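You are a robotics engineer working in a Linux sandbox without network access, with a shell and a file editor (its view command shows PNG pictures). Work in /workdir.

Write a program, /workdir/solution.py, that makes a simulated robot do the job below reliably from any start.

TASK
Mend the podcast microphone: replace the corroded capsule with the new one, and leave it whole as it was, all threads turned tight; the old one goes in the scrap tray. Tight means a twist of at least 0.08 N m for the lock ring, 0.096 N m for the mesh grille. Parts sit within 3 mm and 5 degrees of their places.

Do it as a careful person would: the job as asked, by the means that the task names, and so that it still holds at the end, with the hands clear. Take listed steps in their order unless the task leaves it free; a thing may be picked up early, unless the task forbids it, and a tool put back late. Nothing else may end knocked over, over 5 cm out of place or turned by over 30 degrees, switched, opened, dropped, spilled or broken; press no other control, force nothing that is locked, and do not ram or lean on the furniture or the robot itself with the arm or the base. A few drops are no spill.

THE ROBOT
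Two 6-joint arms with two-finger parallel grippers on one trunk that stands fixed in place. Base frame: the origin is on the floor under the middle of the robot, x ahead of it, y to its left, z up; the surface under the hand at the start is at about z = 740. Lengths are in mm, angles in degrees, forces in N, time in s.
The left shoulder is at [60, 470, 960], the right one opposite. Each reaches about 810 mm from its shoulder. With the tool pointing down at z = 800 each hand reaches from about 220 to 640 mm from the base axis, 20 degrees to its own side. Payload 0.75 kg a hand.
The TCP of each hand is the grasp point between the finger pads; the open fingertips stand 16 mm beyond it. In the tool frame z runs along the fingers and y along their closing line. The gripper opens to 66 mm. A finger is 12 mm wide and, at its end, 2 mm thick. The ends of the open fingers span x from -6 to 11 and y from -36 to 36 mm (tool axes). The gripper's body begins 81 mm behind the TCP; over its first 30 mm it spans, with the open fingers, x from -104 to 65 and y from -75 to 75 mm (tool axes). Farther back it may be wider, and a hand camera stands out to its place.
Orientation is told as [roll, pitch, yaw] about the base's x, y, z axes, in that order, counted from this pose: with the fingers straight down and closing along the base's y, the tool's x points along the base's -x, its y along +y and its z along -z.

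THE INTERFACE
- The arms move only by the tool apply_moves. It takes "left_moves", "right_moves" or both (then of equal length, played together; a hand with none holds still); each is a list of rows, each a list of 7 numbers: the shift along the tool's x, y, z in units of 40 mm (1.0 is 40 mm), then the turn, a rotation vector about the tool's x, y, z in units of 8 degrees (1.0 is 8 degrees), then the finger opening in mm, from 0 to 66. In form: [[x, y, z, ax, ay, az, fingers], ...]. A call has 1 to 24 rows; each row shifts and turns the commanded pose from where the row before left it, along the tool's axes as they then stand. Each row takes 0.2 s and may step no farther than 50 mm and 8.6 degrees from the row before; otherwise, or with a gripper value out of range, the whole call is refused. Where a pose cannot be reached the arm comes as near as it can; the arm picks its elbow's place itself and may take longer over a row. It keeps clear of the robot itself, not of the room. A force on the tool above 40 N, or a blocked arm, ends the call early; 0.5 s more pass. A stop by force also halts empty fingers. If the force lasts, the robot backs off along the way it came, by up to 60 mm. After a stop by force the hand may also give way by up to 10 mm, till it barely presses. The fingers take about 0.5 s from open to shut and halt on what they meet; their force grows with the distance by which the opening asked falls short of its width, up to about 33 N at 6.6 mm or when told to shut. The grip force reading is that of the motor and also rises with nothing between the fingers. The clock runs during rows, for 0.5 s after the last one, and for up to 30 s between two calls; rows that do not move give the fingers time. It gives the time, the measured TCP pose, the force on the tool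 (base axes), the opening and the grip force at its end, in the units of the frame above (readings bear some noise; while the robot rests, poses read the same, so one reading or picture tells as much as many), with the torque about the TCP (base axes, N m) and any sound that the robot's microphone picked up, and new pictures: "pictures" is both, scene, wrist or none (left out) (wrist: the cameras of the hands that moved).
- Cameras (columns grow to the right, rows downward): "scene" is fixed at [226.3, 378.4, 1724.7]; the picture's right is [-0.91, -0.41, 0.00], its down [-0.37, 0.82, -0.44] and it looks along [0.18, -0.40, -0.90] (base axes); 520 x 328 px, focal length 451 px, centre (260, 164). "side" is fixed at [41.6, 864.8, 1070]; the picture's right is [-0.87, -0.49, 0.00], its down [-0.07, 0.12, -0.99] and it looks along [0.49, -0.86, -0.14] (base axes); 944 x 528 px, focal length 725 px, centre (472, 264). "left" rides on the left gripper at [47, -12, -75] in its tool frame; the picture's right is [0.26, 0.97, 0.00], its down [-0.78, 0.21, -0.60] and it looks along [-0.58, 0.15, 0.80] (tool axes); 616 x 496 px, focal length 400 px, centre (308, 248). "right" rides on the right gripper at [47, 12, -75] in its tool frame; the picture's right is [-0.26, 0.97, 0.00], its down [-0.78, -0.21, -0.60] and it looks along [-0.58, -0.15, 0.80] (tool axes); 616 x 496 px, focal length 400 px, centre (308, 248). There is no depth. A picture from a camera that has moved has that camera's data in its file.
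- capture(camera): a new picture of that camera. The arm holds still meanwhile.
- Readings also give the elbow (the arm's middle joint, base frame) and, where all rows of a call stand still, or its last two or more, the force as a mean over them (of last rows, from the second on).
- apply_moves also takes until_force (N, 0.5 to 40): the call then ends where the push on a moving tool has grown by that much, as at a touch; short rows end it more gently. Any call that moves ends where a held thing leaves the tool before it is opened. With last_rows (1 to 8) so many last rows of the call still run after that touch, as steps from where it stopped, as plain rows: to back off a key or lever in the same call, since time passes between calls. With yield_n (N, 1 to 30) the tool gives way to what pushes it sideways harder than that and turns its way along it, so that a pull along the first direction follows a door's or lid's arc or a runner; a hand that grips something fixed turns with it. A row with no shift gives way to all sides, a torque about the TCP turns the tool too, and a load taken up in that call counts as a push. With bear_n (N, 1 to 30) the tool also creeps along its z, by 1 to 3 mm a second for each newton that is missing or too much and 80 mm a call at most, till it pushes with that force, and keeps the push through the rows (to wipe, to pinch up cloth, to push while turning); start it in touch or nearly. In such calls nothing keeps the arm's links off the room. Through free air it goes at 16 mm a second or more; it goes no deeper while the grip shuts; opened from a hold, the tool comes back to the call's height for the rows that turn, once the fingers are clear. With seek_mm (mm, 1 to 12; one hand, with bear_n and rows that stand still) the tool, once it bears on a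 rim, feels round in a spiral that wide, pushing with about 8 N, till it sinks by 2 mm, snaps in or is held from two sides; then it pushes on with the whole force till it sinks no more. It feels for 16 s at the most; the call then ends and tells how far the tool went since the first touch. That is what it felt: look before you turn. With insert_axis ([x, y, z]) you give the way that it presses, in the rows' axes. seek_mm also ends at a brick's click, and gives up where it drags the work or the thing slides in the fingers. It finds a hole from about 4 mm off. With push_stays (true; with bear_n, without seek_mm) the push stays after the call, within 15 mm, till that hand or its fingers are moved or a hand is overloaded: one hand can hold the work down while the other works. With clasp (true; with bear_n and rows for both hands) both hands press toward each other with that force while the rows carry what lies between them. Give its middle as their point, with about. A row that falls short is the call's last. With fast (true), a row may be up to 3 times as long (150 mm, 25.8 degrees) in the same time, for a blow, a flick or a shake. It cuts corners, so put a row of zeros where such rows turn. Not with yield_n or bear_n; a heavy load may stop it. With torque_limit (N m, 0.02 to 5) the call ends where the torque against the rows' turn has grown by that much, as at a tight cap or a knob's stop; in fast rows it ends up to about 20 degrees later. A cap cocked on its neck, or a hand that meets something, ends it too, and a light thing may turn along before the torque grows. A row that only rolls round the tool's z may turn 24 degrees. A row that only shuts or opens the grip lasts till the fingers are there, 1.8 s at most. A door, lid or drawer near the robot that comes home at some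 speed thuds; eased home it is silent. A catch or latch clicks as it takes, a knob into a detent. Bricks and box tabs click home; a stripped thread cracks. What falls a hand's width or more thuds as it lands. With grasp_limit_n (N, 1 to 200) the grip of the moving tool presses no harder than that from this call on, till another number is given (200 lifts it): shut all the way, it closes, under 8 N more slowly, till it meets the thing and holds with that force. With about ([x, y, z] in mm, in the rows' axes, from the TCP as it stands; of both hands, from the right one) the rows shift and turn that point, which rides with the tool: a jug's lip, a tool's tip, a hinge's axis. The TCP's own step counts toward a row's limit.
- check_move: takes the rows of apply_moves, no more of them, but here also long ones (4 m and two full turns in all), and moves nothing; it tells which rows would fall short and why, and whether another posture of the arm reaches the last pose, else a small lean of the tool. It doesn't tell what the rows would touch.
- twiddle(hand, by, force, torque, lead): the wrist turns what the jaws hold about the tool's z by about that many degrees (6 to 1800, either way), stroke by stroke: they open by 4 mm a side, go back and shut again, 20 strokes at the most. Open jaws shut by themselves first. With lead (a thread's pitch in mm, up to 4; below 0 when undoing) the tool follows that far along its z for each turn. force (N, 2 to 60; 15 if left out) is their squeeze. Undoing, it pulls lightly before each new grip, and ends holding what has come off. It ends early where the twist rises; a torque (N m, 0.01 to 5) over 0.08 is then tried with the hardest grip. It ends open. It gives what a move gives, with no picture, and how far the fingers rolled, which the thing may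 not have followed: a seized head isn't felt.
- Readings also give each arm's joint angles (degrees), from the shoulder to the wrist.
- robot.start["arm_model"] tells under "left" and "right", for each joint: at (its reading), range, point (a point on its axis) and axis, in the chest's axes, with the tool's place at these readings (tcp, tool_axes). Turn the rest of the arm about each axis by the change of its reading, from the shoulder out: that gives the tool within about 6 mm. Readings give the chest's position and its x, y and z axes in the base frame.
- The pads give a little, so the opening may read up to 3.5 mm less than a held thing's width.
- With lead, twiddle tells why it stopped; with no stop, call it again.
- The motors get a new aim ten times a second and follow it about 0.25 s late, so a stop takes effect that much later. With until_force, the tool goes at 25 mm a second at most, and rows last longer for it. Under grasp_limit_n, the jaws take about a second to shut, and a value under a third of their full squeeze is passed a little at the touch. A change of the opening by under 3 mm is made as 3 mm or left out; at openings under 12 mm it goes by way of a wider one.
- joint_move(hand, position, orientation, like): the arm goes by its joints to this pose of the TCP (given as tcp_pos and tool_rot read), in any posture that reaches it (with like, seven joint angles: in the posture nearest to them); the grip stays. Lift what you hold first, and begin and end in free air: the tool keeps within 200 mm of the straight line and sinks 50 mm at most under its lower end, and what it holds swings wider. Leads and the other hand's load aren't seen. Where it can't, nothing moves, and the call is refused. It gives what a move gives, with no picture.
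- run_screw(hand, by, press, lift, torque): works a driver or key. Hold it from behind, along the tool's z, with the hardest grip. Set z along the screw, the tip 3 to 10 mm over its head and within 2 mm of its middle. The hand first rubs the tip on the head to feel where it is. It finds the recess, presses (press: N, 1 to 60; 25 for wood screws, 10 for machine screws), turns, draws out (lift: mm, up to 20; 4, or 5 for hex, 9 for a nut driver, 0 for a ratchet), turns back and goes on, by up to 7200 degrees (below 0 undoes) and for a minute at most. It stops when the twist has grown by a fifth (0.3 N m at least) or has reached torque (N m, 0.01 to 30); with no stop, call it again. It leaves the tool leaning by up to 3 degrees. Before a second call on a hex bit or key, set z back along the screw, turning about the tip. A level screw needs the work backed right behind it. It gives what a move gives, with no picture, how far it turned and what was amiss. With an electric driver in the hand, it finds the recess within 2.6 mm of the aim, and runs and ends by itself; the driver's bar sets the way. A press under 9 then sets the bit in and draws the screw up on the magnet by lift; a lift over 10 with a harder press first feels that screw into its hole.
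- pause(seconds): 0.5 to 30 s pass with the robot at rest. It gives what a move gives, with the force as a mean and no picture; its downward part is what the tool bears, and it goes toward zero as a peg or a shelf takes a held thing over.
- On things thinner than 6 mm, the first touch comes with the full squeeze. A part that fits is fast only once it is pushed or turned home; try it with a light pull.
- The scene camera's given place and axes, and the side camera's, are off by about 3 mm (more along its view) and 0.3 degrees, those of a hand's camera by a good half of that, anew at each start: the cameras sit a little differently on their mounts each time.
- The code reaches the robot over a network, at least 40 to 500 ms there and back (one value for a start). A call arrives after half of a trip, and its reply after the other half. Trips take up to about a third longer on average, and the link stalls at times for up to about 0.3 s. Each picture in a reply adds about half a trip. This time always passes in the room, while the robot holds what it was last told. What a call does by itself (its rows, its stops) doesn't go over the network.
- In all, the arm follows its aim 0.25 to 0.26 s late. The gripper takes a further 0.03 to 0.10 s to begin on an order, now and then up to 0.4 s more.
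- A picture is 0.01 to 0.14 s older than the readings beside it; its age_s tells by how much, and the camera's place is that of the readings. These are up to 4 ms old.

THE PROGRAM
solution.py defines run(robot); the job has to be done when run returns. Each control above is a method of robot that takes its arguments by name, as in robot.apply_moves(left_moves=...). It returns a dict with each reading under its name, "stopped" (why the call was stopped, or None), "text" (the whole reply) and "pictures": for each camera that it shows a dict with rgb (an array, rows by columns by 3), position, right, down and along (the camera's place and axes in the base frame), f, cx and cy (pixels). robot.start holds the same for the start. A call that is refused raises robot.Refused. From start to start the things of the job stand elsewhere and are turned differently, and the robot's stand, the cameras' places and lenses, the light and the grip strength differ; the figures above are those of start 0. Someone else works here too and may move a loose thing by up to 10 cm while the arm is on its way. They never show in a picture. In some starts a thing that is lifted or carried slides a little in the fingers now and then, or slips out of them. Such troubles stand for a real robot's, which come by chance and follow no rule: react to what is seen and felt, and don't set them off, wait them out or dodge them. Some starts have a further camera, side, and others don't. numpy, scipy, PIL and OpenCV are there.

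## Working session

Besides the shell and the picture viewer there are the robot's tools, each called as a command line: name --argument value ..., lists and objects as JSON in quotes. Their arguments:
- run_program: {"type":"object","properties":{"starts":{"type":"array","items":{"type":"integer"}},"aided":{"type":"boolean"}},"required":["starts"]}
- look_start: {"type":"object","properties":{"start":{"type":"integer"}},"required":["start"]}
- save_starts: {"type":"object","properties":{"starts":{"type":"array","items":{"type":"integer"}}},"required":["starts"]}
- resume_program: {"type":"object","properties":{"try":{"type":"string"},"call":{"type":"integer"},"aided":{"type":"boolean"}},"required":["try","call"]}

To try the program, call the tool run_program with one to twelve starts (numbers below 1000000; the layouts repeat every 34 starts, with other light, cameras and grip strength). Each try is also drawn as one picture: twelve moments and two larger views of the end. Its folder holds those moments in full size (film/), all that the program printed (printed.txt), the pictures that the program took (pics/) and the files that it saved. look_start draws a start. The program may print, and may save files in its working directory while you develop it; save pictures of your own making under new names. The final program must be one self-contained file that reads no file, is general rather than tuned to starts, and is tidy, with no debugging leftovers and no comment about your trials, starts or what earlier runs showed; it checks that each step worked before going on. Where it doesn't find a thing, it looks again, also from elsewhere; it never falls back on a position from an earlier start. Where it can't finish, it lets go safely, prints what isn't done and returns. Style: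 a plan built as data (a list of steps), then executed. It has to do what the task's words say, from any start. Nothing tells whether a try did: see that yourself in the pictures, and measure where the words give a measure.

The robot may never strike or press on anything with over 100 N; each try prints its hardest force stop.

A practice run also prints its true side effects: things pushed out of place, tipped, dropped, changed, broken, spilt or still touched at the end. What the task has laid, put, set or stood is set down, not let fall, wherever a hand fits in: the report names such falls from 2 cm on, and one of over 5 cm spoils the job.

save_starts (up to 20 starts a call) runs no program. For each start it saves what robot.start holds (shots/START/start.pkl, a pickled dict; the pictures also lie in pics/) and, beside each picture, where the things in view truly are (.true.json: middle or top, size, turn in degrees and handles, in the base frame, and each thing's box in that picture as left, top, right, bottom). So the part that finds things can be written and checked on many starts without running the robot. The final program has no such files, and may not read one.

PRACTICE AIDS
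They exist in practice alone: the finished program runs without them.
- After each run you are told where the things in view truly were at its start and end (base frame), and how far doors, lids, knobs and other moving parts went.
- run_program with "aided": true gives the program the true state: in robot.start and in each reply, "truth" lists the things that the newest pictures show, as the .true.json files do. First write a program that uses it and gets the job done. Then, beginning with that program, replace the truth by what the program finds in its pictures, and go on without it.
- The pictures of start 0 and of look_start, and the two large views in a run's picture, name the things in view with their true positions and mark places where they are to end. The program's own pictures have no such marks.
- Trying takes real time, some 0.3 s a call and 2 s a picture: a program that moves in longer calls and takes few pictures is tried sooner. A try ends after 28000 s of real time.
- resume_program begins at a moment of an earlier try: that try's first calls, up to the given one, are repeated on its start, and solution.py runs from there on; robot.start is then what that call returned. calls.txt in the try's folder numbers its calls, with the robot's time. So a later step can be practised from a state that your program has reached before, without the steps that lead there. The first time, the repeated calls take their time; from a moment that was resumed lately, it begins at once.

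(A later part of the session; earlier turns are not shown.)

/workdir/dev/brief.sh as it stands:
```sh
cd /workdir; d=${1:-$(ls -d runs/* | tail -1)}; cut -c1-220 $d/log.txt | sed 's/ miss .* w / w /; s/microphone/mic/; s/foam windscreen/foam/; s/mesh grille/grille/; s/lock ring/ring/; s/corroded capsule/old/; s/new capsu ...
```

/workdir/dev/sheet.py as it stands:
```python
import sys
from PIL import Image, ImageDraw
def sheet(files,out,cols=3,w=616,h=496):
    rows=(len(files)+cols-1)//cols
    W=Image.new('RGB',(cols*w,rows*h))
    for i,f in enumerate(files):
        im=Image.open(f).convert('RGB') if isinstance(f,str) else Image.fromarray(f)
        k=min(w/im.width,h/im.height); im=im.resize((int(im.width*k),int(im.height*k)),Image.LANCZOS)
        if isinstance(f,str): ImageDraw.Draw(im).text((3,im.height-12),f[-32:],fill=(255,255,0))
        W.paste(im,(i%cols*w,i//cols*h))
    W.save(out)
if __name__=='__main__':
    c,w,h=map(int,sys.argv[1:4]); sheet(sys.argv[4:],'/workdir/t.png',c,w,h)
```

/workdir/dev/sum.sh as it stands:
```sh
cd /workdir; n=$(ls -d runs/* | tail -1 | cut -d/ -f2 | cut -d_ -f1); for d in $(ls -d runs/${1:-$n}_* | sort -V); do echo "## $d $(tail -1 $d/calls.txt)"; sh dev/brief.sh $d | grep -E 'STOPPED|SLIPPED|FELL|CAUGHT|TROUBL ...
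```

run_program --starts '[1,4,5,6,10,11,12,13,14,15]' --aided true

```text
start 1: the program ran to its end; ended at 859 s after 572 calls; force stops 0; side effects: none; picture: runs/036_start1/film.png
truly, at the start (base frame, mm): podcast microphone middle [441.0, 151.0, 796.0], turned -79.0 degrees; new capsule middle [579.0, 116.0, 755.0], turned 99.0 degrees; foam windscreen middle [441.0, 151.0, 876.0], turned -79.0 degrees; mesh grille middle [441.0, 151.0, 864.0], turned -79.0 degrees; scrap tray top [523.0, -47.0, 744.0], turned -142.0 degrees; capsule holder middle [412.0, -40.0, 746.0], turned 90.0 degrees; scrap tray middle [523.0, -47.0, 753.0], turned -142.0 degrees; black keycap middle [412.0, 456.0, 745.0], turned -84.0 degrees; orange keycap middle [472.0, 456.0, 745.0], turned -99.0 degrees; purple keycap middle [412.0, 508.0, 745.0], turned -92.0 degrees; blue keycap middle [472.0, 508.0, 745.0], turned -84.0 degrees; red keycap middle [412.0, 560.0, 745.0], turned -94.0 degrees; green keycap middle [532.0, 508.0, 745.0], turned -90.0 degrees; white keycap middle [472.0, 560.0, 745.0], turned -99.0 degrees; jog wheel middle [592.0, 450.0, 748.0], turned 90.0 degrees; yellow keycap middle [532.0, 560.0, 745.0], turned -92.0 degrees
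truly, at the end (base frame, mm): podcast microphone middle [441.0, 152.0, 796.0], turned -79.0 degrees; new capsule middle [441.0, 151.0, 859.0], turned 87.0 degrees; foam windscreen middle [441.0, 152.0, 876.0], turned -77.0 degrees; mesh grille middle [441.0, 152.0, 864.0], turned 46.0 degrees; corroded capsule middle [529.0, -40.0, 759.0], turned -57.0 degrees; scrap tray top [523.0, -47.0, 744.0], turned -142.0 degrees; red keycap middle [412.0, 560.0, 745.0], turned -94.0 degrees; purple keycap middle [412.0, 508.0, 745.0], turned -92.0 degrees; black keycap middle [412.0, 456.0, 745.0], turned -84.0 degrees; white keycap middle [472.0, 560.0, 745.0], turned -99.0 degrees; blue keycap middle [472.0, 508.0, 745.0], turned -84.0 degrees; red plug middle [458.0, -465.0, 745.0], turned 90.0 degrees; orange keycap middle [472.0, 456.0, 745.0], turned -99.0 degrees; red plug middle [458.0, -425.0, 745.0], turned 90.0 degrees; yellow keycap middle [532.0, 560.0, 745.0], turned -92.0 degrees; keypad case middle [512.0, 710.0, 757.0], turned -90.0 degrees
Trying again, because the left hand does not reach [535. -45. 738.].
Trying again, because the new capsule has slipped from the fingers.
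The microphone is mended.

start 4: the program ran to its end; ended at 1010 s after 555 calls; force stops 0; side effects: none; picture: runs/036_start4/film.png
truly, at the start (base frame, mm): podcast microphone middle [436.0, 84.0, 796.0], turned -51.0 degrees; new capsule middle [292.0, -167.0, 755.0], turned 125.0 degrees; foam windscreen middle [436.0, 84.0, 876.0], turned -51.0 degrees; mesh grille middle [436.0, 84.0, 864.0], turned -51.0 degrees; scrap tray top [446.0, -71.0, 744.0], turned 79.0 degrees; capsule holder middle [362.0, -90.0, 746.0], turned 90.0 degrees; scrap tray middle [446.0, -71.0, 753.0], turned 79.0 degrees; black keycap middle [362.0, 406.0, 745.0], turned -84.0 degrees; orange keycap middle [422.0, 406.0, 745.0], turned -99.0 degrees; purple keycap middle [362.0, 458.0, 745.0], turned -92.0 degrees; blue keycap middle [422.0, 458.0, 745.0], turned -84.0 degrees; jog wheel middle [542.0, 400.0, 748.0], turned 90.0 degrees
truly, at the end (base frame, mm): podcast microphone middle [433.0, 83.0, 796.0], turned -55.0 degrees; new capsule middle [433.0, 83.0, 859.0], turned -171.0 degrees; foam windscreen middle [433.0, 83.0, 876.0], turned -52.0 degrees; mesh grille middle [433.0, 83.0, 864.0], turned 134.0 degrees; corroded capsule middle [443.0, -82.0, 759.0], turned -64.0 degrees; scrap tray top [447.0, -72.0, 744.0], turned 79.0 degrees; red keycap middle [362.0, 510.0, 745.0], turned -94.0 degrees; red plug middle [408.0, -515.0, 745.0], turned 90.0 degrees; purple keycap middle [362.0, 458.0, 745.0], turned -92.0 degrees; white keycap middle [422.0, 510.0, 745.0], turned -99.0 degrees; red plug middle [408.0, -475.0, 745.0], turned 90.0 degrees; keypad case middle [462.0, 660.0, 757.0], turned -90.0 degrees; blue keycap middle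 [422.0, 458.0, 745.0], turned -84.0 degrees; black keycap middle [362.0, 406.0, 745.0], turned -84.0 degrees; yellow keycap middle [482.0, 510.0, 745.0], turned -92.0 degrees; orange keycap middle [422.0, 406.0, 745.0], turned -99.0 degrees
The microphone is mended.

start 5: the program ran to its end; ended at 1035 s after 644 calls; force stops 0; side effects: none; picture: runs/036_start5/film.png
truly, at the start (base frame, mm): podcast microphone middle [524.0, 120.0, 796.0], turned -134.0 degrees; new capsule middle [299.0, -7.0, 755.0], turned 160.0 degrees; foam windscreen middle [524.0, 120.0, 876.0], turned -134.0 degrees; mesh grille middle [524.0, 120.0, 864.0], turned -134.0 degrees; scrap tray top [491.0, -82.0, 744.0], turned -126.0 degrees; capsule holder middle [362.0, -90.0, 746.0], turned 90.0 degrees; scrap tray middle [491.0, -82.0, 753.0], turned -126.0 degrees; black keycap middle [362.0, 406.0, 745.0], turned -84.0 degrees; orange keycap middle [422.0, 406.0, 745.0], turned -99.0 degrees; purple keycap middle [362.0, 458.0, 745.0], turned -92.0 degrees; blue keycap middle [422.0, 458.0, 745.0], turned -84.0 degrees; jog wheel middle [542.0, 400.0, 748.0], turned 90.0 degrees; green keycap middle [482.0, 458.0, 745.0], turned -90.0 degrees; red keycap middle [362.0, 510.0, 745.0], turned -94.0 degrees; white keycap middle [422.0, 510.0, 745.0], turned -99.0 degrees; yellow keycap middle [482.0, 510.0, 745.0], turned -92.0 degrees
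truly, at the end (base frame, mm): podcast microphone middle [495.0, 146.0, 796.0], turned -137.0 degrees; new capsule middle [495.0, 146.0, 859.0], turned -175.0 degrees; foam windscreen middle [496.0, 146.0, 876.0], turned -133.0 degrees; mesh grille middle [495.0, 146.0, 864.0], turned 27.0 degrees; corroded capsule middle [498.0, -81.0, 759.0], turned 106.0 degrees; scrap tray top [492.0, -82.0, 744.0], turned -126.0 degrees; red keycap middle [362.0, 510.0, 745.0], turned -94.0 degrees; red plug middle [408.0, -515.0, 745.0], turned 90.0 degrees; purple keycap middle [362.0, 458.0, 745.0], turned -92.0 degrees; white keycap middle [422.0, 510.0, 745.0], turned -99.0 degrees; red plug middle [408.0, -475.0, 745.0], turned 90.0 degrees; keypad case middle [462.0, 660.0, 757.0], turned -90.0 degrees; blue keycap middle [422.0, 458.0, 745.0], turned -84.0 degrees; black keycap middle [362.0, 406.0, 745.0], turned -84.0 degrees; yellow keycap middle [482.0, 510.0, 745.0], turned -92.0 degrees; orange keycap middle [422.0, 406.0, 745.0], turned -99.0 degrees
The microphone is mended.

start 6: the program ran to its end; ended at 1085 s after 608 calls; force stops 0; side effects: none; picture: runs/036_start6/film.png
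truly, at the start (base frame, mm): podcast microphone middle [322.0, 33.0, 796.0], turned -113.0 degrees; new capsule middle [450.0, -19.0, 755.0], turned 128.0 degrees; foam windscreen middle [322.0, 33.0, 876.0], turned -113.0 degrees; mesh grille middle [322.0, 33.0, 864.0], turned -113.0 degrees; scrap tray top [462.0, -134.0, 744.0], turned 121.0 degrees; capsule holder middle [362.0, -140.0, 746.0], turned 90.0 degrees; scrap tray middle [462.0, -134.0, 753.0], turned 121.0 degrees; black keycap middle [362.0, 356.0, 745.0], turned -84.0 degrees; orange keycap middle [422.0, 356.0, 745.0], turned -99.0 degrees; leaflet middle [651.0, 43.0, 873.0], turned -87.0 degrees; purple keycap middle [362.0, 408.0, 745.0], turned -92.0 degrees; blue keycap middle [422.0, 408.0, 745.0], turned -84.0 degrees; jog wheel middle [542.0, 350.0, 748.0], turned 90.0 degrees; green keycap middle [482.0, 408.0, 745.0], turned -90.0 degrees
truly, at the end (base frame, mm): podcast microphone middle [324.0, 30.0, 796.0], turned -114.0 degrees; new capsule middle [323.0, 30.0, 859.0], turned 118.0 degrees; foam windscreen middle [323.0, 31.0, 876.0], turned -113.0 degrees; mesh grille middle [324.0, 30.0, 864.0], turned 68.0 degrees; corroded capsule middle [468.0, -127.0, 759.0], turned -8.0 degrees; scrap tray top [462.0, -134.0, 744.0], turned 121.0 degrees; red plug middle [408.0, -565.0, 745.0], turned 90.0 degrees; red plug middle [408.0, -525.0, 745.0], turned 90.0 degrees; red keycap middle [362.0, 460.0, 745.0], turned -94.0 degrees; keypad case middle [462.0, 610.0, 757.0], turned -90.0 degrees; white keycap middle [422.0, 460.0, 745.0], turned -99.0 degrees; purple keycap middle [362.0, 408.0, 745.0], turned -92.0 degrees; blue keycap middle [422.0, 408.0, 745.0], turned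 -84.0 degrees; yellow keycap middle [482.0, 460.0, 745.0], turned -92.0 degrees; black keycap middle [362.0, 356.0, 745.0], turned -84.0 degrees; red patch lead middle [524.0, -545.0, 742.0]
The microphone is mended.

start 10: the program ran to its end; ended at 1071 s after 660 calls; force stops 0; side effects: none; picture: runs/036_start10/film.png
truly, at the start (base frame, mm): podcast microphone middle [458.0, 79.0, 796.0], turned -16.0 degrees; new capsule middle [295.0, -168.0, 755.0], turned 24.0 degrees; foam windscreen middle [458.0, 79.0, 876.0], turned -16.0 degrees; mesh grille middle [458.0, 79.0, 864.0], turned -16.0 degrees; scrap tray top [478.0, -144.0, 744.0], turned 71.0 degrees; capsule holder middle [362.0, -140.0, 746.0], turned 90.0 degrees; scrap tray middle [478.0, -144.0, 753.0], turned 71.0 degrees; black keycap middle [362.0, 356.0, 745.0], turned -84.0 degrees; orange keycap middle [422.0, 356.0, 745.0], turned -99.0 degrees; purple keycap middle [362.0, 408.0, 745.0], turned -92.0 degrees; blue keycap middle [422.0, 408.0, 745.0], turned -84.0 degrees
truly, at the end (base frame, mm): podcast microphone middle [460.0, 91.0, 796.0], turned -27.0 degrees; new capsule middle [460.0, 91.0, 859.0], turned 45.0 degrees; foam windscreen middle [460.0, 90.0, 876.0], turned 76.0 degrees; mesh grille middle [460.0, 91.0, 864.0], turned 138.0 degrees; corroded capsule middle [482.0, -153.0, 759.0], turned -69.0 degrees; scrap tray top [479.0, -144.0, 744.0], turned 71.0 degrees; red plug middle [408.0, -565.0, 745.0], turned 90.0 degrees; red plug middle [408.0, -525.0, 745.0], turned 90.0 degrees; red keycap middle [362.0, 460.0, 745.0], turned -94.0 degrees; keypad case middle [462.0, 610.0, 757.0], turned -90.0 degrees; white keycap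 middle [422.0, 460.0, 745.0], turned -99.0 degrees; purple keycap middle [362.0, 408.0, 745.0], turned -92.0 degrees; blue keycap middle [422.0, 408.0, 745.0], turned -84.0 degrees; yellow keycap middle [482.0, 460.0, 745.0], turned -92.0 degrees; red patch lead middle [524.0, -545.0, 742.0]; black keycap middle [362.0, 356.0, 745.0], turned -84.0 degrees
Trying again, because the foam windscreen has slipped from the fingers.
Trying again, because the foam windscreen has slipped from the fingers.
The microphone is mended.

start 11: the program ran to its end; ended at 920 s after 589 calls; force stops 0; side effects: none; picture: runs/036_start11/film.png
truly, at the start (base frame, mm): podcast microphone middle [414.0, 79.0, 796.0], turned -106.0 degrees; new capsule middle [618.0, 89.0, 755.0], turned -174.0 degrees; foam windscreen middle [414.0, 79.0, 876.0], turned -106.0 degrees; mesh grille middle [414.0, 79.0, 864.0], turned -106.0 degrees; scrap tray top [552.0, -70.0, 744.0], turned -90.0 degrees; capsule holder middle [412.0, -40.0, 746.0], turned 90.0 degrees; scrap tray middle [552.0, -70.0, 753.0], turned -90.0 degrees
truly, at the end (base frame, mm): podcast microphone middle [415.0, 78.0, 796.0], turned -107.0 degrees; new capsule middle [415.0, 78.0, 859.0], turned 174.0 degrees; foam windscreen middle [416.0, 78.0, 876.0], turned -105.0 degrees; mesh grille middle [415.0, 78.0, 864.0], turned 58.0 degrees; corroded capsule middle [559.0, -70.0, 759.0], turned -150.0 degrees; scrap tray top [552.0, -70.0, 744.0], turned -90.0 degrees; red keycap middle [412.0, 560.0, 745.0], turned -94.0 degrees; purple keycap middle [412.0, 508.0, 745.0], turned -92.0 degrees; black keycap middle [412.0, 456.0, 745.0], turned -84.0 degrees; white keycap middle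 [472.0, 560.0, 745.0], turned -99.0 degrees; blue keycap middle [472.0, 508.0, 745.0], turned -84.0 degrees; red plug middle [458.0, -465.0, 745.0], turned 90.0 degrees; orange keycap middle [472.0, 456.0, 745.0], turned -99.0 degrees; red plug middle [458.0, -425.0, 745.0], turned 90.0 degrees; yellow keycap middle [532.0, 560.0, 745.0], turned -92.0 degrees; keypad case middle [512.0, 710.0, 757.0], turned -90.0 degrees
The microphone is mended.

start 12: the program ran to its end; ended at 1139 s after 699 calls; force stops 0; side effects: none; picture: runs/036_start12/film.png
truly, at the start (base frame, mm): podcast microphone middle [401.0, 90.0, 796.0], turned -122.0 degrees; new capsule middle [361.0, -161.0, 755.0], turned 68.0 degrees; foam windscreen middle [401.0, 90.0, 876.0], turned -122.0 degrees; mesh grille middle [401.0, 90.0, 864.0], turned -122.0 degrees; scrap tray top [457.0, -106.0, 744.0], turned 177.0 degrees; capsule holder middle [362.0, -90.0, 746.0], turned 90.0 degrees; scrap tray middle [457.0, -106.0, 753.0], turned 177.0 degrees; black keycap middle [362.0, 406.0, 745.0], turned -84.0 degrees; orange keycap middle [422.0, 406.0, 745.0], turned -99.0 degrees; purple keycap middle [362.0, 458.0, 745.0], turned -92.0 degrees; blue keycap middle [422.0, 458.0, 745.0], turned -84.0 degrees; jog wheel middle [542.0, 400.0, 748.0], turned 90.0 degrees; leaflet middle [713.0, 111.0, 873.0], turned -81.0 degrees; green keycap middle [482.0, 458.0, 745.0], turned -90.0 degrees; red plug middle [408.0, -475.0, 745.0], turned 90.0 degrees
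truly, at the end (base frame, mm): podcast microphone middle [403.0, 84.0, 796.0], turned -120.0 degrees; new capsule middle [403.0, 84.0, 859.0], turned 46.0 degrees; foam windscreen middle [403.0, 85.0, 876.0], turned -128.0 degrees; mesh grille middle [403.0, 84.0, 864.0], turned 46.0 degrees; corroded capsule middle [465.0, -112.0, 759.0], turned -151.0 degrees; scrap tray top [457.0, -106.0, 744.0], turned 177.0 degrees; red keycap middle [362.0, 510.0, 745.0], turned -94.0 degrees; red plug middle [408.0, -515.0, 745.0], turned 90.0 degrees; purple keycap middle [362.0, 458.0, 745.0], turned -92.0 degrees; white keycap middle [422.0, 510.0, 745.0], turned -99.0 degrees; red plug middle [408.0, -475.0, 745.0], turned 90.0 degrees; keypad case middle [462.0, 660.0, 757.0], turned -90.0 degrees; blue keycap middle [422.0, 458.0, 745.0], turned -84.0 degrees; black keycap middle [362.0, 406.0, 745.0], turned -84.0 degrees; yellow keycap middle [482.0, 510.0, 745.0], turned -92.0 degrees; orange keycap middle [422.0, 406.0, 745.0], turned -99.0 degrees
The microphone is mended.

start 13: the program ran to its end; ended at 864 s after 555 calls; force stops 0; side effects: none; picture: runs/036_start13/film.png
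truly, at the start (base frame, mm): podcast microphone middle [432.0, 87.0, 796.0], turned -143.0 degrees; new capsule middle [420.0, -92.0, 755.0], turned -38.0 degrees; foam windscreen middle [432.0, 87.0, 876.0], turned -143.0 degrees; mesh grille middle [432.0, 87.0, 864.0], turned -143.0 degrees; scrap tray top [502.0, -70.0, 744.0], turned -90.0 degrees; capsule holder middle [362.0, -40.0, 746.0], turned 90.0 degrees; scrap tray middle [502.0, -70.0, 753.0], turned -90.0 degrees
truly, at the end (base frame, mm): podcast microphone middle [432.0, 87.0, 796.0], turned -144.0 degrees; new capsule middle [432.0, 87.0, 859.0], turned -28.0 degrees; foam windscreen middle [432.0, 87.0, 876.0], turned -144.0 degrees; mesh grille middle [432.0, 87.0, 864.0], turned 43.0 degrees; corroded capsule middle [502.0, -68.0, 759.0], turned -134.0 degrees; scrap tray top [503.0, -71.0, 744.0], turned -90.0 degrees; red keycap middle [362.0, 560.0, 745.0], turned -94.0 degrees; purple keycap middle [362.0, 508.0, 745.0], turned -92.0 degrees; white keycap middle [422.0, 560.0, 745.0], turned -99.0 degrees; black keycap middle [362.0, 456.0, 745.0], turned -84.0 degrees; blue keycap middle [422.0, 508.0, 745.0], turned -84.0 degrees; red plug middle [408.0, -465.0, 745.0], turned 90.0 degrees; orange keycap middle [422.0, 456.0, 745.0], turned -99.0 degrees; yellow keycap middle [482.0, 560.0, 745.0], turned -92.0 degrees; red plug middle [408.0, -425.0, 745.0], turned 90.0 degrees; keypad case middle [462.0, 710.0, 757.0], turned -90.0 degrees
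Trying again, because the left hand does not reach [509. -69. 746.].
The microphone is mended.

start 14: the program ran to its end; ended at 857 s after 549 calls; force stops 0; side effects: none; picture: runs/036_start14/film.png
truly, at the start (base frame, mm): podcast microphone middle [453.0, 207.0, 796.0], turned -91.0 degrees; new capsule middle [343.0, 126.0, 755.0], turned 4.0 degrees; foam windscreen middle [453.0, 207.0, 876.0], turned -91.0 degrees; mesh grille middle [453.0, 207.0, 864.0], turned -91.0 degrees; scrap tray top [552.0, 30.0, 744.0], turned -90.0 degrees; capsule holder middle [412.0, 60.0, 746.0], turned 90.0 degrees; scrap tray middle [552.0, 30.0, 753.0], turned -90.0 degrees; red plug middle [458.0, -325.0, 745.0], turned 90.0 degrees; black keycap middle [412.0, 556.0, 745.0], turned -84.0 degrees; orange keycap middle [472.0, 556.0, 745.0], turned -99.0 degrees
truly, at the end (base frame, mm): podcast microphone middle [451.0, 211.0, 796.0], turned -87.0 degrees; new capsule middle [451.0, 211.0, 859.0], turned 23.0 degrees; foam windscreen middle [451.0, 211.0, 876.0], turned -89.0 degrees; mesh grille middle [451.0, 211.0, 864.0], turned 78.0 degrees; corroded capsule middle [556.0, 27.0, 759.0], turned -98.0 degrees; scrap tray top [552.0, 30.0, 744.0], turned -90.0 degrees; purple keycap middle [412.0, 608.0, 745.0], turned -92.0 degrees; black keycap middle [412.0, 556.0, 745.0], turned -84.0 degrees; red keycap middle [412.0, 660.0, 745.0], turned -94.0 degrees; blue keycap middle [472.0, 608.0, 745.0], turned -84.0 degrees; orange keycap middle [472.0, 556.0, 745.0], turned -99.0 degrees; white keycap middle [472.0, 660.0, 745.0], turned -99.0 degrees; green keycap middle [532.0, 608.0, 745.0], turned -90.0 degrees; yellow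 keycap middle [532.0, 660.0, 745.0], turned -92.0 degrees; red plug middle [458.0, -365.0, 745.0], turned 90.0 degrees; jog wheel middle [592.0, 550.0, 748.0], turned 90.0 degrees
The microphone is mended.

start 15: the program ran to its end; ended at 1001 s after 582 calls; force stops 0; side effects: none; picture: runs/036_start15/film.png
truly, at the start (base frame, mm): podcast microphone middle [352.0, 32.0, 796.0], turned -142.0 degrees; new capsule middle [394.0, -81.0, 755.0], turned 22.0 degrees; foam windscreen middle [352.0, 32.0, 876.0], turned -142.0 degrees; mesh grille middle [352.0, 32.0, 864.0], turned -142.0 degrees; scrap tray top [529.0, -51.0, 744.0], turned 46.0 degrees; capsule holder middle [362.0, -140.0, 746.0], turned 90.0 degrees; scrap tray middle [529.0, -51.0, 753.0], turned 46.0 degrees; black keycap middle [362.0, 356.0, 745.0], turned -84.0 degrees; orange keycap middle [422.0, 356.0, 745.0], turned -99.0 degrees; purple keycap middle [362.0, 408.0, 745.0], turned -92.0 degrees; blue keycap middle [422.0, 408.0, 745.0], turned -84.0 degrees
truly, at the end (base frame, mm): podcast microphone middle [351.0, 31.0, 796.0], turned -143.0 degrees; new capsule middle [351.0, 31.0, 859.0], turned -4.0 degrees; foam windscreen middle [351.0, 32.0, 876.0], turned -140.0 degrees; mesh grille middle [351.0, 31.0, 864.0], turned 15.0 degrees; corroded capsule middle [537.0, -53.0, 759.0], turned 167.0 degrees; scrap tray top [531.0, -49.0, 744.0], turned 46.0 degrees; red plug middle [408.0, -565.0, 745.0], turned 90.0 degrees; red plug middle [408.0, -525.0, 745.0], turned 90.0 degrees; red keycap middle [362.0, 460.0, 745.0], turned -94.0 degrees; keypad case middle [462.0, 610.0, 757.0], turned -90.0 degrees; white keycap middle [422.0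, 460.0, 745.0], turned -99.0 degrees; purple keycap middle [362.0, 408.0, 745.0], turned -92.0 degrees; blue keycap middle [422.0, 408.0, 745.0], turned -84.0 degrees; yellow keycap middle [482.0, 460.0, 745.0], turned -92.0 degrees; red patch lead middle [524.0, -545.0, 742.0]; black keycap middle [362.0, 356.0, 745.0], turned -84.0 degrees
The microphone is mended.
```

```bash
cd /workdir; cp -r src src_v2; sh dev/sum.sh
```

```text
## runs/036_start1 572 859.1 s apply_moves
way old left 35 cramp 0.41; RETRY the left hand does not reach [535. -45. 738.]
STOPPED t408 at [581.7 117.2 763.1] w 0.0 stopped in row 7 (left hand): the held thing left the tool 
RETRY the new has slipped from the fingers
SLIPPED t409 at [580.6 118.5 762.7] w 0.0  T micro 442 151 796 y-79 t0 | new 577 117 755 y97 t0
FELL [582.3 124.1 739.7] [0.0 0.0 1.0] T new 577 117 755 y97 t0
rise -0.32; rise 3.08; stroke 0.22 left 0.00; rise 1.84; stroke 0.21 left 0.00; STOPPED t819 at [532.9 268.8 739.5] w 50.9 stopped in row 3 (left hand): the held thing left the tool 
rise -0.01; 
## runs/036_start4 555 1009.7 s apply_moves
way new left 35 cramp 0.31; rise -0.15; rise 3.17; stroke 0.29 left 0.00; rise -1.61; stroke 0.29 left 0.00; STOPPED t947 at [445.6 227.2 746.9] w 51.1 stopped in row 1 (left hand): the held thing left the tool 
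CAUGHT foam; rise -0.00; 
## runs/036_start5 644 1035.0 s apply_moves
way old right 0 cramp 0.00; rise -0.05; rise 3.17; stroke 0.21 left 0.00; rise 2.73; stroke 0.28 left 0.00; STOPPED t982 at [366.7 76.9 737.3] w 51.2 stopped in row 3 (left hand): the held thing left the tool 
rise -0.01; 
## runs/036_start6 608 1085.0 s apply_moves
way old right 0 cramp 0.00; way old right 0 cramp 0.00; rise -0.36; CAUGHT ring; rise 2.66; stroke 0.28 left 0.00; rise 0.59; stroke 0.27 left 0.00; STOPPED t1035 at [364.7 177.0 739.5] w 50.5 stopped in row 3 (left hand): the held thing left the tool 
rise -0.07; 
## runs/036_start10 660 1070.9 s apply_moves
way old right 0 cramp 0.00; way old right 0 cramp 0.00; way new left 30 cramp 0.28; rise -0.09; rise 2.94; stroke 0.23 left 0.00; rise 2.93; stroke 0.24 left 0.00; STOPPED t950 at [317.7 30.2 738.8] w 51.7 stopped in row 3 (left hand): the held thing left the tool 
RETRY the foam has slipped from the fingers
SLIPPED t960 at [459.7 96.0 910.1] w 51.1  T micro 460 91 796 y-27 t0 | foam 317 22 769 y60 t0
FELL [316.1 24.2 737.8] [0.0 0.0 1.0] T foam 317 22 769 y60 t0
STOPPED t986 at [319.6 26.9 740.0] w 48.5 stopped in row 2 (left hand): the held thing left the tool 
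RETRY the foam has slipped from the fingers
SLIPPED t996 at [463.9 92.6 910.0] w 51.0  T micro 460 91 796 y-27 t0 | foam 318 23 769 y60 t0
FELL [316.6 25.6 737.7] [0.0 0.0 1.0] T foam 318 23 769 y60 t0
STOPPED t1021 at [321.4 26.3 740.7] w 50.9 stopped in row 3 (left hand): the held thing left the tool 
rise 0.03; 
## runs/036_start11 589 919.6 s apply_moves
way old right 20 cramp 0.00; rise 0.03; rise 2.91; stroke 0.28 left 0.00; rise 2.91; stroke 0.24 left 0.00; STOPPED t872 at [390.9 221.0 739.7] w 50.5 stopped in row 3 (left hand): the held thing left the tool 
STOPPED t907 at [414.6 79.9 839.9] w 50.5 stopped in row 3 (left hand): the held thing left the tool 
rise -0.02; 
## runs/036_start12 699 1139.2 s apply_moves
ODD in the way t215 at [344.6 206.7 752.9] w 40.0  T grille 352 211 774 y67 t20
way old right 0 cramp 0.00; way old right 0 cramp 0.00; way new left 35 cramp 0.31; way new left 35 cramp 0.22; rise -0.03; rise 2.95; stroke 0.18 left 0.00; rise 3.02; tq; stroke 0.27 left 0.00; STOPPED t1078 at [449.5 217.6 738.4] w 49.6 stopped in row 3 (left hand): the held thing left the tool 
STOPPED t1094 at [451.9 216.7 739.5] w 51.2 stopped in row 2 (left hand): the held thing left the tool 
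rise 0.02; 
## runs/036_start13 555 863.6 s apply_moves
way old left 35 cramp 0.53; RETRY the left hand does not reach [509. -69. 746.]
rise 0.08; rise 3.24; stroke 0.27 left 0.00; rise 2.60; stroke 0.23 left 0.00; STOPPED t820 at [447.5 234.2 738.8] w 49.3 stopped in row 3 (left hand): the held thing left the tool 
rise -0.04; 
## runs/036_start14 549 856.5 s apply_moves
rise 0.28; rise 3.15; stroke 0.22 left 0.00; rise -0.41; stroke 0.22 left 0.00; STOPPED t814 at [504.7 340.7 740.3] w 51.0 stopped in row 3 (left hand): the held thing left the tool 
rise -0.10; 
## runs/036_start15 582 1001.1 s apply_moves
way old right 20 cramp 0.00; way new left 25 cramp 0.43; rise 0.33; rise 3.21; stroke 0.23 left 0.01; rise 2.95; stroke 0.26 left 0.00; STOPPED t947 at [396.4 170.1 737.5] w 50.5 stopped in row 3 (left hand): the held thing left the tool 
rise -0.04; 
```

```bash
cd /workdir && for d in runs/036_*; do echo $d; sh dev/brief.sh $d >/dev/null; grep -B1 'stroke 0\.[0-9]*[1-9] ' $d/log.txt | grep idle | awk '{s=""; for(i=(NF>17?NF-13:4);i<=NF;i++) s=s" "$i; print s}'; done
```

```text
runs/036_start1
 5 7 9 8 13(186,-79) 13(184,-79) 10(183,-79) 10(183,-79) -4 2 17 16(175,-79) 12(173,-79) 38(173,-79)
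 11(143,-79) 11(141,-79) 11(139,-79) 13(137,-79) 18(135,-79) 16(134,-79) 19(131,-79) 19(130,-79) 24(128,-79) 18(126,-79) 27(125,-79) 22(125,-79) 20(125,-79) 17(125,-79)
runs/036_start10
 3 0 7 6 3 9 15(192,-15) 13(190,-15) 13(188,-15) 18(187,-15) 16(184,-15) 18(183,-15) 18(181,-15) 32(180,-15)
 3 3 1 5 11 10(179,-27) 12(177,-27) 16(175,-27) 17(173,-27) 13(171,-27) 15(169,-27) 18(167,-27) 17(166,-27) 35(166,-27)
runs/036_start11
 13(183,-106) 15(182,-106) 11(181,-106) 18(179,-106) 16(178,-106) 13(178,-106) 12(178,-106) 7(178,-106) -2 6 15 15(176,-106) 29(176,-106) 40(175,-106)
 0 0 2 1 4 16 16(175,-107) 17(173,-107) 18(171,-107) 22(169,-107) 19(168,-107) 16(166,-107) 25(165,-107) 29(165,-107)
runs/036_start12
 9 9 11(165,-115) 18(163,-115) 15(161,-115) 10(159,-115) 19(158,-115) 11(158,-115) 10(158,-115) 10(158,-115) 4 2 17 34(153,-115)
 10(187,-119) 16(186,-119) 15(184,-119) 6(183,-120) 14(181,-120) 14(179,-120) 19(177,-120) 17(175,-120) 21(173,-120) 21(171,-120) 20(169,-120) 23(168,-120) 27(166,-120) 30(166,-120)
runs/036_start13
 15(198,-143) 17(196,-143) 19(194,-143) 23(194,-143) 18(194,-143) 12(194,-143) 8(194,-143) 10(194,-143) 5 8 13 21(194,-143) 25(194,-143) 34(194,-143)
 1 6 8 11 10(202,-143) 16(200,-143) 15(198,-143) 16(196,-143) 12(194,-143) 17(192,-143) 17(190,-143) 15(188,-143) 19(187,-143) 33(187,-143)
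runs/036_start14
 -2 0 -3 -3 2 8 10 12(184,-90) 13(182,-90) 13(180,-90) 13(178,-90) 20(177,-90) 14(175,-90) 31(175,-90)
 17(183,-87) 16(180,-87) 14(179,-87) 9(176,-87) 21(175,-87) 22(173,-87) 23(171,-87) 21(170,-87) 17(169,-87) 12(169,-87) 5(169,-87) 13(167,-87) 24(166,-87) 27(166,-87)
runs/036_start15
 0 9 6 5 10 13(206,-142) 16(204,-142) 16(202,-142) 16(200,-142) 17(198,-142) 15(196,-142) 14(194,-142) 27(192,-142) 26(192,-142)
 3 3 9 13 16(175,-143) 16(173,-143) 17(171,-143) 17(169,-143) 21(167,-143) 22(165,-143) 20(163,-143) 23(161,-143) 21(160,-143) 31(158,-143)
runs/036_start4
 1 5 9 12 12(194,-54) 12(194,-54) 2 12 20(192,-54) 11(190,-54) 17(189,-54) 15(187,-54) 28(188,-55) 43(188,-55)
 3 6 12 10(204,-55) 17(203,-55) 12(201,-55) 19(199,-55) 17(197,-55) 18(195,-55) 21(193,-55) 16(191,-55) 16(189,-55) 28(189,-55) 40(189,-55)
runs/036_start5
 5 8 12 5 11(202,-137) 15(200,-137) 10(198,-137) 16(196,-137) 17(195,-137) 15(193,-137) 23(191,-137) 17(189,-137) 15(187,-137) 31(187,-137)
 7 13 12(181,-137) 12(180,-137) 15(179,-137) 14(177,-137) 18(175,-137) 24(174,-137) 20(172,-137) 19(170,-137) 23(168,-137) 26(166,-137) 22(164,-137) 35(164,-137)
runs/036_start6
 3 5 2 6 11 16(196,-113) 13(194,-113) 15(192,-113) 14(190,-113) 17(188,-113) 17(186,-113) 17(184,-113) 15(182,-113) 51(182,-113)
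 0 7 10 8 12(198,-113) 15(196,-113) 14(194,-113) 19(192,-113) 22(190,-113) 15(188,-113) 19(186,-113) 17(184,-113) 14(182,-113) 50(182,-114)
```

```bash
cd /workdir && sh dev/brief.sh runs/036_start10 | sed -n '/== put the grille on/,$p' | grep -v 'down \|idle' | cut -c1-170 | awk 'NR<14 || NR>24'; echo; sh dev/brief.sh runs/036_start12 | sed -n '/== set the grille aside/,/== unscrew the ring/p' | cut -c1-170;  sh dev/brief.sh runs/036_start12 | sed -n '/== push the foam/,$p' | grep -v 'down ' | cut -c1-170
```

```text
== put the grille on t716
way grille left 0 cramp 0.00
  #87 see grille [337.2 178.6 739.0] d [-0.3 -0.5 -0.9 0.4 0.1] score 0.56 dbt 0.39
  #88 see grille [337.8 178.7 739.9] d [0.5 0.3 0.9 0.5 0.2] score 0.60 dbt 0.29
grip grille t741 at [341.0 181.0 740.3] w 39.7  
  #89 hold grille [2.8 0.0 35.0] [-0.3 0.2] d [0.2 0.1 -0.4 0.2 0.4] score 0.48
  #90 hold grille [3.0 0.1 35.0] [-0.7 0.2] d [0.1 0.1 0.1 0.0 0.3] score 0.61
  #91 see mic [449.6 93.3 739.7] d [-0.9 1.1 -1.3 -0.4 -0.0] score 0.74 dbt 0.14
put on t779 at [451.8 92.5 838.8] w 55.7  T grille 450 90 867 y165 t0 | micro 449 89 796 y-15 t0
  #92 see mic [451.6 92.8 740.0] d [1.7 -0.5 0.3 0.1 0.6] score 0.73 dbt 0.07
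  #93 see grille [451.6 92.7 837.9] d [0.0 -0.0 -0.1 0.2 0.6] score 0.64 dbt 0.23
rise 2.93
== tighten the grille t779
stroke 0.24 left 0.00 t925 at [461.8 94.0 834.6] w 56.4  T micro 460 91 796 y-27 t0 | grille 460 91 864 y138 t0
== push the foam on t925
way foam left 0 cramp 0.00
  #98 see foam [317.7 28.1 739.5] d [-0.3 -0.4 -0.0 0.3 0.0] score 0.95 dbt 0.28
  #99 see foam [318.0 28.6 739.2] d [0.3 0.5 -0.3 0.2 -0.1] score 0.92 dbt 0.22
STOPPED t950 at [317.7 30.2 738.8] w 51.7 stopped in row 3 (left hand): the held thing left the tool; the commanded pose is now the measured one 
grip foam t951 at [317.8 30.0 739.0] w 51.3  
  #100 hold foam [3.3 0.1 67.5] [-0.6 0.0] d [1.6 0.1 26.7 0.0 0.2] score 0.93
RETRY the foam has slipped from the fingers
SLIPPED t960 at [459.7 96.0 910.1] w 51.1  T micro 460 91 796 y-27 t0 | foam 317 22 769 y60 t0
  #101 see mic [460.5 91.4 738.3] d [1.0 -3.5 -1.3 0.5 -0.2] score 0.79 dbt 0.22
  #102 see foam [461.8 89.1 893.9] d [0.7 -1.6 4.6 -0.7 -0.6] score 0.47 dbt 0.58 like -0.53
  #103 see foam [311.9 25.6 738.7] d [0.3 -4.3 -1.5 -0.0 0.1] score 1.00 dbt 0.60 like 0.55
  #104 see foam [316.1 24.2 737.8] d [4.2 -1.6 -2.2 0.1 -0.1] score 1.00 dbt 0.59 like 0.55
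FELL [316.1 24.2 737.8] [0.0 0.0 1.0] T foam 317 22 769 y60 t0
way foam left 0 cramp 0.00
  #105 see foam [319.1 26.2 739.4] d [3.0 2.0 1.6 0.2 0.0] score 0.94 dbt 0.26
  #106 see foam [319.3 26.2 739.5] d [0.3 0.1 0.1 0.2 -0.2] score 0.90 dbt 0.20
STOPPED t986 at [319.6 26.9 740.0] w 48.5 stopped in row 2 (left hand): the held thing left the tool; the commanded pose is now the measured one 
grip foam t987 at [320.4 26.9 740.1] w 51.3  
  #107 hold foam [4.6 -0.2 66.5] [0.3 -0.0] d [2.0 -0.3 24.9 -0.0 -0.5] score 0.92
RETRY the foam has slipped from the fingers
SLIPPED t996 at [463.9 92.6 910.0] w 51.0  T micro 460 91 796 y-27 t0 | foam 318 23 769 y60 t0
  #108 see mic [461.0 91.5 738.2] d [0.3 -0.9 0.3 0.5 -0.1] score 0.80 dbt 0.21
  #109 see foam [461.8 89.1 893.5] d [0.2 -1.7 4.5 -0.7 -0.5] score 0.44 dbt 0.59 like -0.56
  #110 see foam [312.9 26.8 738.8] d [-0.5 -3.2 -1.4 0.0 0.1] score 1.00 dbt 0.60 like 0.55
  #111 see foam [316.6 25.6 737.7] d [3.7 -1.4 -2.3 0.1 -0.0] score 1.00 dbt 0.59 like 0.55
FELL [316.6 25.6 737.7] [0.0 0.0 1.0] T foam 318 23 769 y60 t0
way foam left 0 cramp 0.00
  #112 see foam [320.1 27.2 739.5] d [3.5 1.5 1.8 0.3 0.0] score 0.95 dbt 0.27
  #113 see foam [320.2 27.5 739.2] d [0.1 0.4 -0.3 0.2 -0.1] score 0.91 dbt 0.19
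STOPPED t1021 at [321.4 26.3 740.7] w 50.9 stopped in row 3 (left hand): the held thing left the tool; the commanded pose is now the measured one 
grip foam t1022 at [321.7 26.6 740.7] w 51.4  
  #114 hold foam [3.5 0.1 41.7] [0.3 -0.3] d [-0.7 -0.1 -0.8 -0.3 -0.5] score 0.84
  #115 hold foam [3.8 -0.2 47.5] [0.0 -0.1] d [0.2 -0.1 5.8 0.2 0.2] score 0.78
  #116 see mic [461.5 92.9 739.8] d [0.5 1.1 1.6 0.2 0.1] score 0.83 dbt 0.41
put on t1063 at [460.7 93.4 841.9] w 65.6  T foam 460 90 876 y76 t0 | micro 460 91 796 y-27 t0
  #117 see mic [461.7 92.9 740.0] d [0.1 0.0 0.3 0.2 0.2] score 0.94 dbt 0.08
  #118 see foam [461.7 92.9 847.1] d [0.0 0.0 0.0 0.1 0.3] score 0.92 dbt 0.20
rise 0.03
== take the hands away t1063

== set the grille aside t179
way grille left 0 cramp 0.00
  #38 see mic [402.2 81.7 737.4] d [1.7 -0.3 -0.1 0.1 0.2] score 0.74 dbt 0.12
  #39 see mic [401.7 81.7 738.0] d [-0.8 -0.0 0.5 -0.0 0.2] score 0.73 dbt 0.07
grip grille t200 at [402.2 81.6 836.9] w 39.6  
lift stays 1.00 comes 0.49 t203 at [402.4 81.7 846.4] w 39.6  T micro 402 90 796 y-122 t0 | grille 402 90 878 y54 t0
  #40 hold grille [1.4 0.4 38.7] [0.4 -0.0] d [-1.8 0.4 2.7 -0.0 -0.6] score 0.26
ODD in the way t215 at [344.6 206.7 752.9] w 40.0  T grille 352 211 774 y67 t20
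  #41 hold grille [-14.0 0.7 45.1] [17.4 0.3] d [-9.0 0.8 10.4 0.3 -17.9] score 0.58
  #42 hold grille [-14.0 0.3 44.6] [17.5 0.2] d [0.2 -0.4 -0.4 -0.1 -0.2] score 0.52
  down 4 [4.8 -1.6 1.3] [-2.3 -0.8]
  down 0 [1.0 0.8 -3.6] [-2.8 -1.1]
  down -4 [0.8 0.5 -4.8] [-3.2 -1.4]
  down -8 [1.0 0.1 -5.2] [-3.5 -1.4]
  #43 see grille [388.2 283.3 733.4] d [1.2 -0.8 -1.3 0.1 -0.1] score 0.47 dbt 0.50
set down t238 at [388.9 283.2 734.9] w 55.6  T grille 385 287 769 y70 t0 | micro 402 90 796 y-122 t0
== unscrew the ring t238
== push the foam on t1063
way foam left 0 cramp 0.00
  #96 see foam [449.1 217.9 738.5] d [0.1 0.0 0.5 -0.1 0.2] score 0.95 dbt 0.28
  #97 see foam [448.9 218.0 738.1] d [-0.3 -0.0 -0.5 -0.3 0.2] score 0.89 dbt 0.22
STOPPED t1078 at [449.5 217.6 738.4] w 49.6 stopped in row 3 (left hand): the held thing left the tool; the commanded pose is now the measured one 
grip foam t1079 at [449.7 217.4 738.5] w 47.6  
way foam left 0 cramp 0.00
  #98 see foam [450.6 217.6 738.8] d [1.8 -0.3 0.7 -0.1 0.2] score 0.95 dbt 0.29
  #99 see foam [450.5 217.6 738.4] d [-0.1 -0.1 -0.3 -0.4 0.2] score 0.91 dbt 0.21
STOPPED t1094 at [451.9 216.7 739.5] w 51.2 stopped in row 2 (left hand): the held thing left the tool; the commanded pose is now the measured one 
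grip foam t1095 at [451.3 217.1 739.5] w 51.2  
  #100 hold foam [4.8 -0.3 42.0] [0.0 0.3] d [1.0 -0.1 -0.1 0.3 -0.2] score 0.85
  #101 hold foam [5.0 -0.4 41.9] [-0.3 0.5] d [0.0 0.0 0.0 0.2 0.3] score 0.82
  #102 see mic [403.4 76.5 737.4] d [-0.4 0.6 -0.6 0.0 0.0] score 0.86 dbt 0.53
put on t1130 at [402.3 77.8 844.3] w 66.0  T foam 403 85 876 y-128 t0 | micro 403 84 796 y-120 t0
  #103 see mic [403.2 76.6 737.5] d [-0.2 0.1 0.2 -0.2 0.1] score 0.93 dbt 0.08
  #104 see foam [403.3 76.5 844.6] d [0.0 -0.1 0.0 0.2 0.3] score 0.91 dbt 0.22
rise 0.02
== take the hands away t1130
```

```bash
cd /workdir && sed -n '/== tighten the mesh grille/,/== push/p' runs/036_start10/log.txt | cut -c1-230;  python3 dev/sheet.py 5 300 300 runs/036_start12/m04[0-3].jpg runs/036_start10/m091.jpg runs/036_start10/m09[4-7].jpg runs/036_start10/m115.jpg; grep -n 'apply' runs/036_start10/calls.txt | awk '$2>925 && $2<955' | head -20
```

```text
== tighten the mesh grille t779
  #94 see microphone [450.6 93.3 739.8] d [-0.6 0.5 -0.2 -0.1 -0.4] score 0.71 dbt 0.08
grip mesh grille t788 at [450.7 92.9 837.3] miss [-0.0 -0.4 -0.6] spin 159 F [1.2 -0.1 0.0] tw 0.00 w 39.6  
  idle 0.101 twists 3
stroke 0.00 left 2.11 t806 at [452.9 93.6 836.9] miss [0.5 0.4 0.5] spin -161 F [-3.7 3.3 -2.5] tw -0.01 w 57.5  T micro 452 90 796 y-17 t0 | mesh grille 452 90 866 y-154 t0
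  #95 see microphone [452.9 93.2 740.2] d [2.2 -0.1 0.3 0.0 -0.0] score 0.75 dbt 0.08
grip mesh grille t815 at [452.9 92.9 837.5] miss [-0.1 -0.3 0.2] spin 158 F [-3.9 4.2 -0.5] tw 0.01 w 39.8  
  idle 0.100 twists 2
stroke 0.00 left 1.22 t832 at [455.7 92.8 836.4] miss [-0.2 0.5 0.2] spin -161 F [-3.7 4.2 -1.3] tw 0.12 w 56.5  T micro 454 90 796 y-20 t0 | mesh grille 454 90 865 y-109 t0
  #96 see microphone [454.8 93.9 740.1] d [1.9 0.7 -0.1 0.1 -0.1] score 0.75 dbt 0.08
grip mesh grille t848 at [454.7 94.1 837.4] miss [-0.2 0.2 1.6] spin 158 F [-2.2 3.4 0.4] tw -0.06 w 39.9  
  idle 0.100 twists 2 -1 4 3
stroke 0.00 left 0.33 t869 at [460.2 93.5 835.1] miss [0.3 -0.1 0.6] spin -161 F [-4.7 4.1 -0.9] tw 0.09 w 56.5  T micro 458 91 796 y-25 t0 | mesh grille 458 91 865 y-64 t0
  #97 see microphone [459.2 94.0 740.0] d [4.3 0.1 -0.1 -0.0 0.2] score 0.76 dbt 0.08
grip mesh grille t889 at [459.5 93.8 834.8] miss [0.3 -0.2 -0.5] spin 159 F [0.6 0.0 -0.4] tw -0.05 w 39.9  
  idle 0.099 twists 0 0 4 6 1 0 0 0 0 0 1 0 4 1 0 3 3 1 5 11 10(179,-27) 12(177,-27) 16(175,-27) 17(173,-27) 13(171,-27) 15(169,-27) 18(167,-27) 17(166,-27) 35(166,-27)
stroke 0.24 left 0.00 t925 at [461.8 94.0 834.6] miss [-0.4 0.2 0.2] spin -7 F [-0.3 -0.3 -0.8] tw 0.06 w 56.4  T micro 460 91 796 y-27 t0 | mesh grille 460 91 864 y138 t0
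== push the foam windscreen on t925
569:569 925.3 s apply_moves
571:571 927.0 s apply_moves
572:572 930.8 s apply_moves
574:574 934.0 s apply_moves
576:576 936.0 s apply_moves
577:577 937.7 s apply_moves
578:578 939.4 s apply_moves
579:579 941.1 s apply_moves
580:580 942.8 s apply_moves
581:581 944.5 s apply_moves
582:582 946.2 s apply_moves
583:583 948.0 s apply_moves
584:584 950.2 s apply_moves
586:586 953.9 s apply_moves
```

View /workdir/t.png

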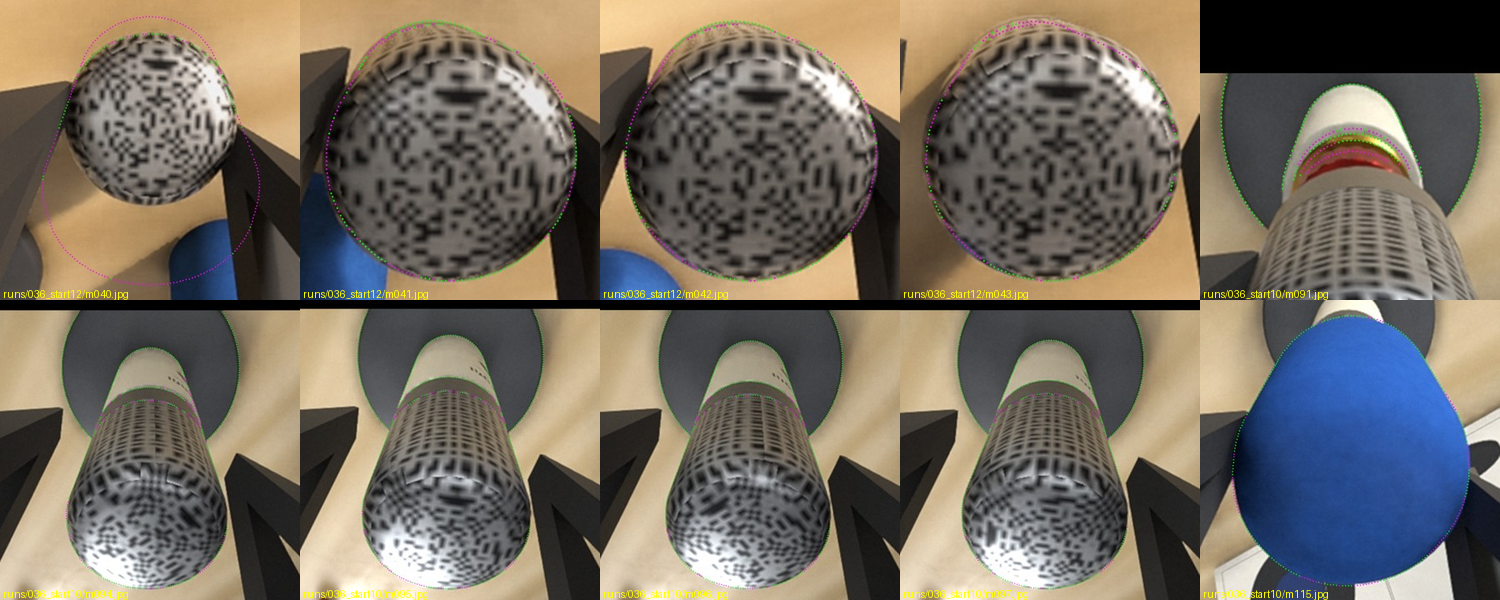

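```bash
cd /workdir && cat dev/pb.py; sed -n '574,590p' runs/036_start10/calls.txt | tr '\n' ';'; grep align runs/036_start10/log.txt; grep -h 'grip foam' runs/036*/log.txt | cut -c1-130 | awk 'NR%2' | head -5; grep -h 'hold foam' runs/036_start1[0-2]/log.txt | cut -c1-130
```

```text
def begin(robot,on,**places):
    global SIDE; SIDE=True
    B=Job(robot); L=B.left; L.skew=turned([-1.6,-1.6,3.6]); L.lean_doubt=.7; L.mounts=[np.array([47.9,-12.7,-77.3])]*5; L.mount=L.mounts[0]; L.opening=min(66,round(L.width)); L.jump(L.q); B.right.jump(B.right.q)
    mic=B.mic; mic.parts=[getattr(B,n) for n in on]; mic.rebuild(); mic.place=np.array([484.5,158.3,740.2])
    for n,p in places.items(): getattr(B,n).place=np.r_[p,739.5]
    B.bare=B.table=(GRID[...,0]>270)&(GRID[...,0]<620)&(GRID[...,1]>-150); return B,L,mic
574 934.0 s apply_moves;575 934.2 s capture;576 936.0 s apply_moves;577 937.7 s apply_moves;578 939.4 s apply_moves;579 941.1 s apply_moves;580 942.8 s apply_moves;581 944.5 s apply_moves;582 946.2 s apply_moves;583 948.0 s apply_moves;584 950.2 s apply_moves;585 951.6 s joint_move;586 953.9 s apply_moves;587 954.0 s capture;588 957.8 s apply_moves;589 960.7 s apply_moves;590 960.9 s capture;align left [-0.5 -0.7 8.4] [46.5 -12.0 -77.3] 2
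align left [-2.0 -0.8 6.2] [46.4 -12.0 -77.2] 4
align right [0.0 2.5 4.7] [47.4 13.0 -73.9] 2
grip foam windscreen t51 at [443.4 153.0 844.4] miss [-0.8 -0.2 0.4] spin 0 F [-0.2 0.4 0.1] tw 0.06 w 54.2  
grip foam windscreen t71 at [459.4 81.1 847.1] miss [-0.0 -0.4 0.1] spin -84 F [3.6 -3.4 -0.3] tw 0.00 w 54.2  
grip foam windscreen t987 at [320.4 26.9 740.1] miss [0.8 -0.0 0.1] spin 0 F [-1.0 3.2 -0.9] tw -0.02 w 51.3  
grip foam windscreen t47 at [415.2 79.6 845.5] miss [0.2 -0.3 -1.0] spin 0 F [1.1 -2.3 0.3] tw 0.05 w 53.6  
grip foam windscreen t67 at [402.0 82.0 845.2] miss [0.5 0.1 0.2] spin 0 F [0.6 -0.2 -0.5] tw -0.01 w 54.0  
  #35 hold foam windscreen [2.5 -0.0 40.2] [1.1 -0.3] d [-0.1 -0.2 -1.1 -0.3 -1.4] score 0.76
  #100 hold foam windscreen [3.3 0.1 67.5] [-0.6 0.0] d [1.6 0.1 26.7 0.0 0.2] score 0.93
  #107 hold foam windscreen [4.6 -0.2 66.5] [0.3 -0.0] d [2.0 -0.3 24.9 -0.0 -0.5] score 0.92
  #114 hold foam windscreen [3.5 0.1 41.7] [0.3 -0.3] d [-0.7 -0.1 -0.8 -0.3 -0.5] score 0.84
  #115 hold foam windscreen [3.8 -0.2 47.5] [0.0 -0.1] d [0.2 -0.1 5.8 0.2 0.2] score 0.78
  #11 hold foam windscreen [2.9 -0.3 39.0] [1.1 0.2] d [0.1 -0.3 -1.0 0.2 -1.0] score 0.78
  #73 hold foam windscreen [4.6 0.1 41.5] [0.3 -0.2] d [0.3 0.0 0.5 -0.2 -0.2] score 0.88
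  #74 hold foam windscreen [4.7 0.1 41.4] [0.2 -0.2] d [0.1 -0.0 -0.1 -0.0 0.2] score 0.88
  #76 hold foam windscreen [-4.2 -0.1 38.3] [9.8 -0.3] d [-3.3 -0.3 -2.9 -0.1 -9.7] score 0.32
  #31 hold foam windscreen [2.6 -0.1 40.7] [1.8 -0.2] d [0.3 -0.2 -0.8 -0.2 -1.6] score 0.77
  #100 hold foam windscreen [4.8 -0.3 42.0] [0.0 0.3] d [1.0 -0.1 -0.1 0.3 -0.2] score 0.85
  #101 hold foam windscreen [5.0 -0.4 41.9] [-0.3 0.5] d [0.0 0.0 0.0 0.2 0.3] score 0.82
```

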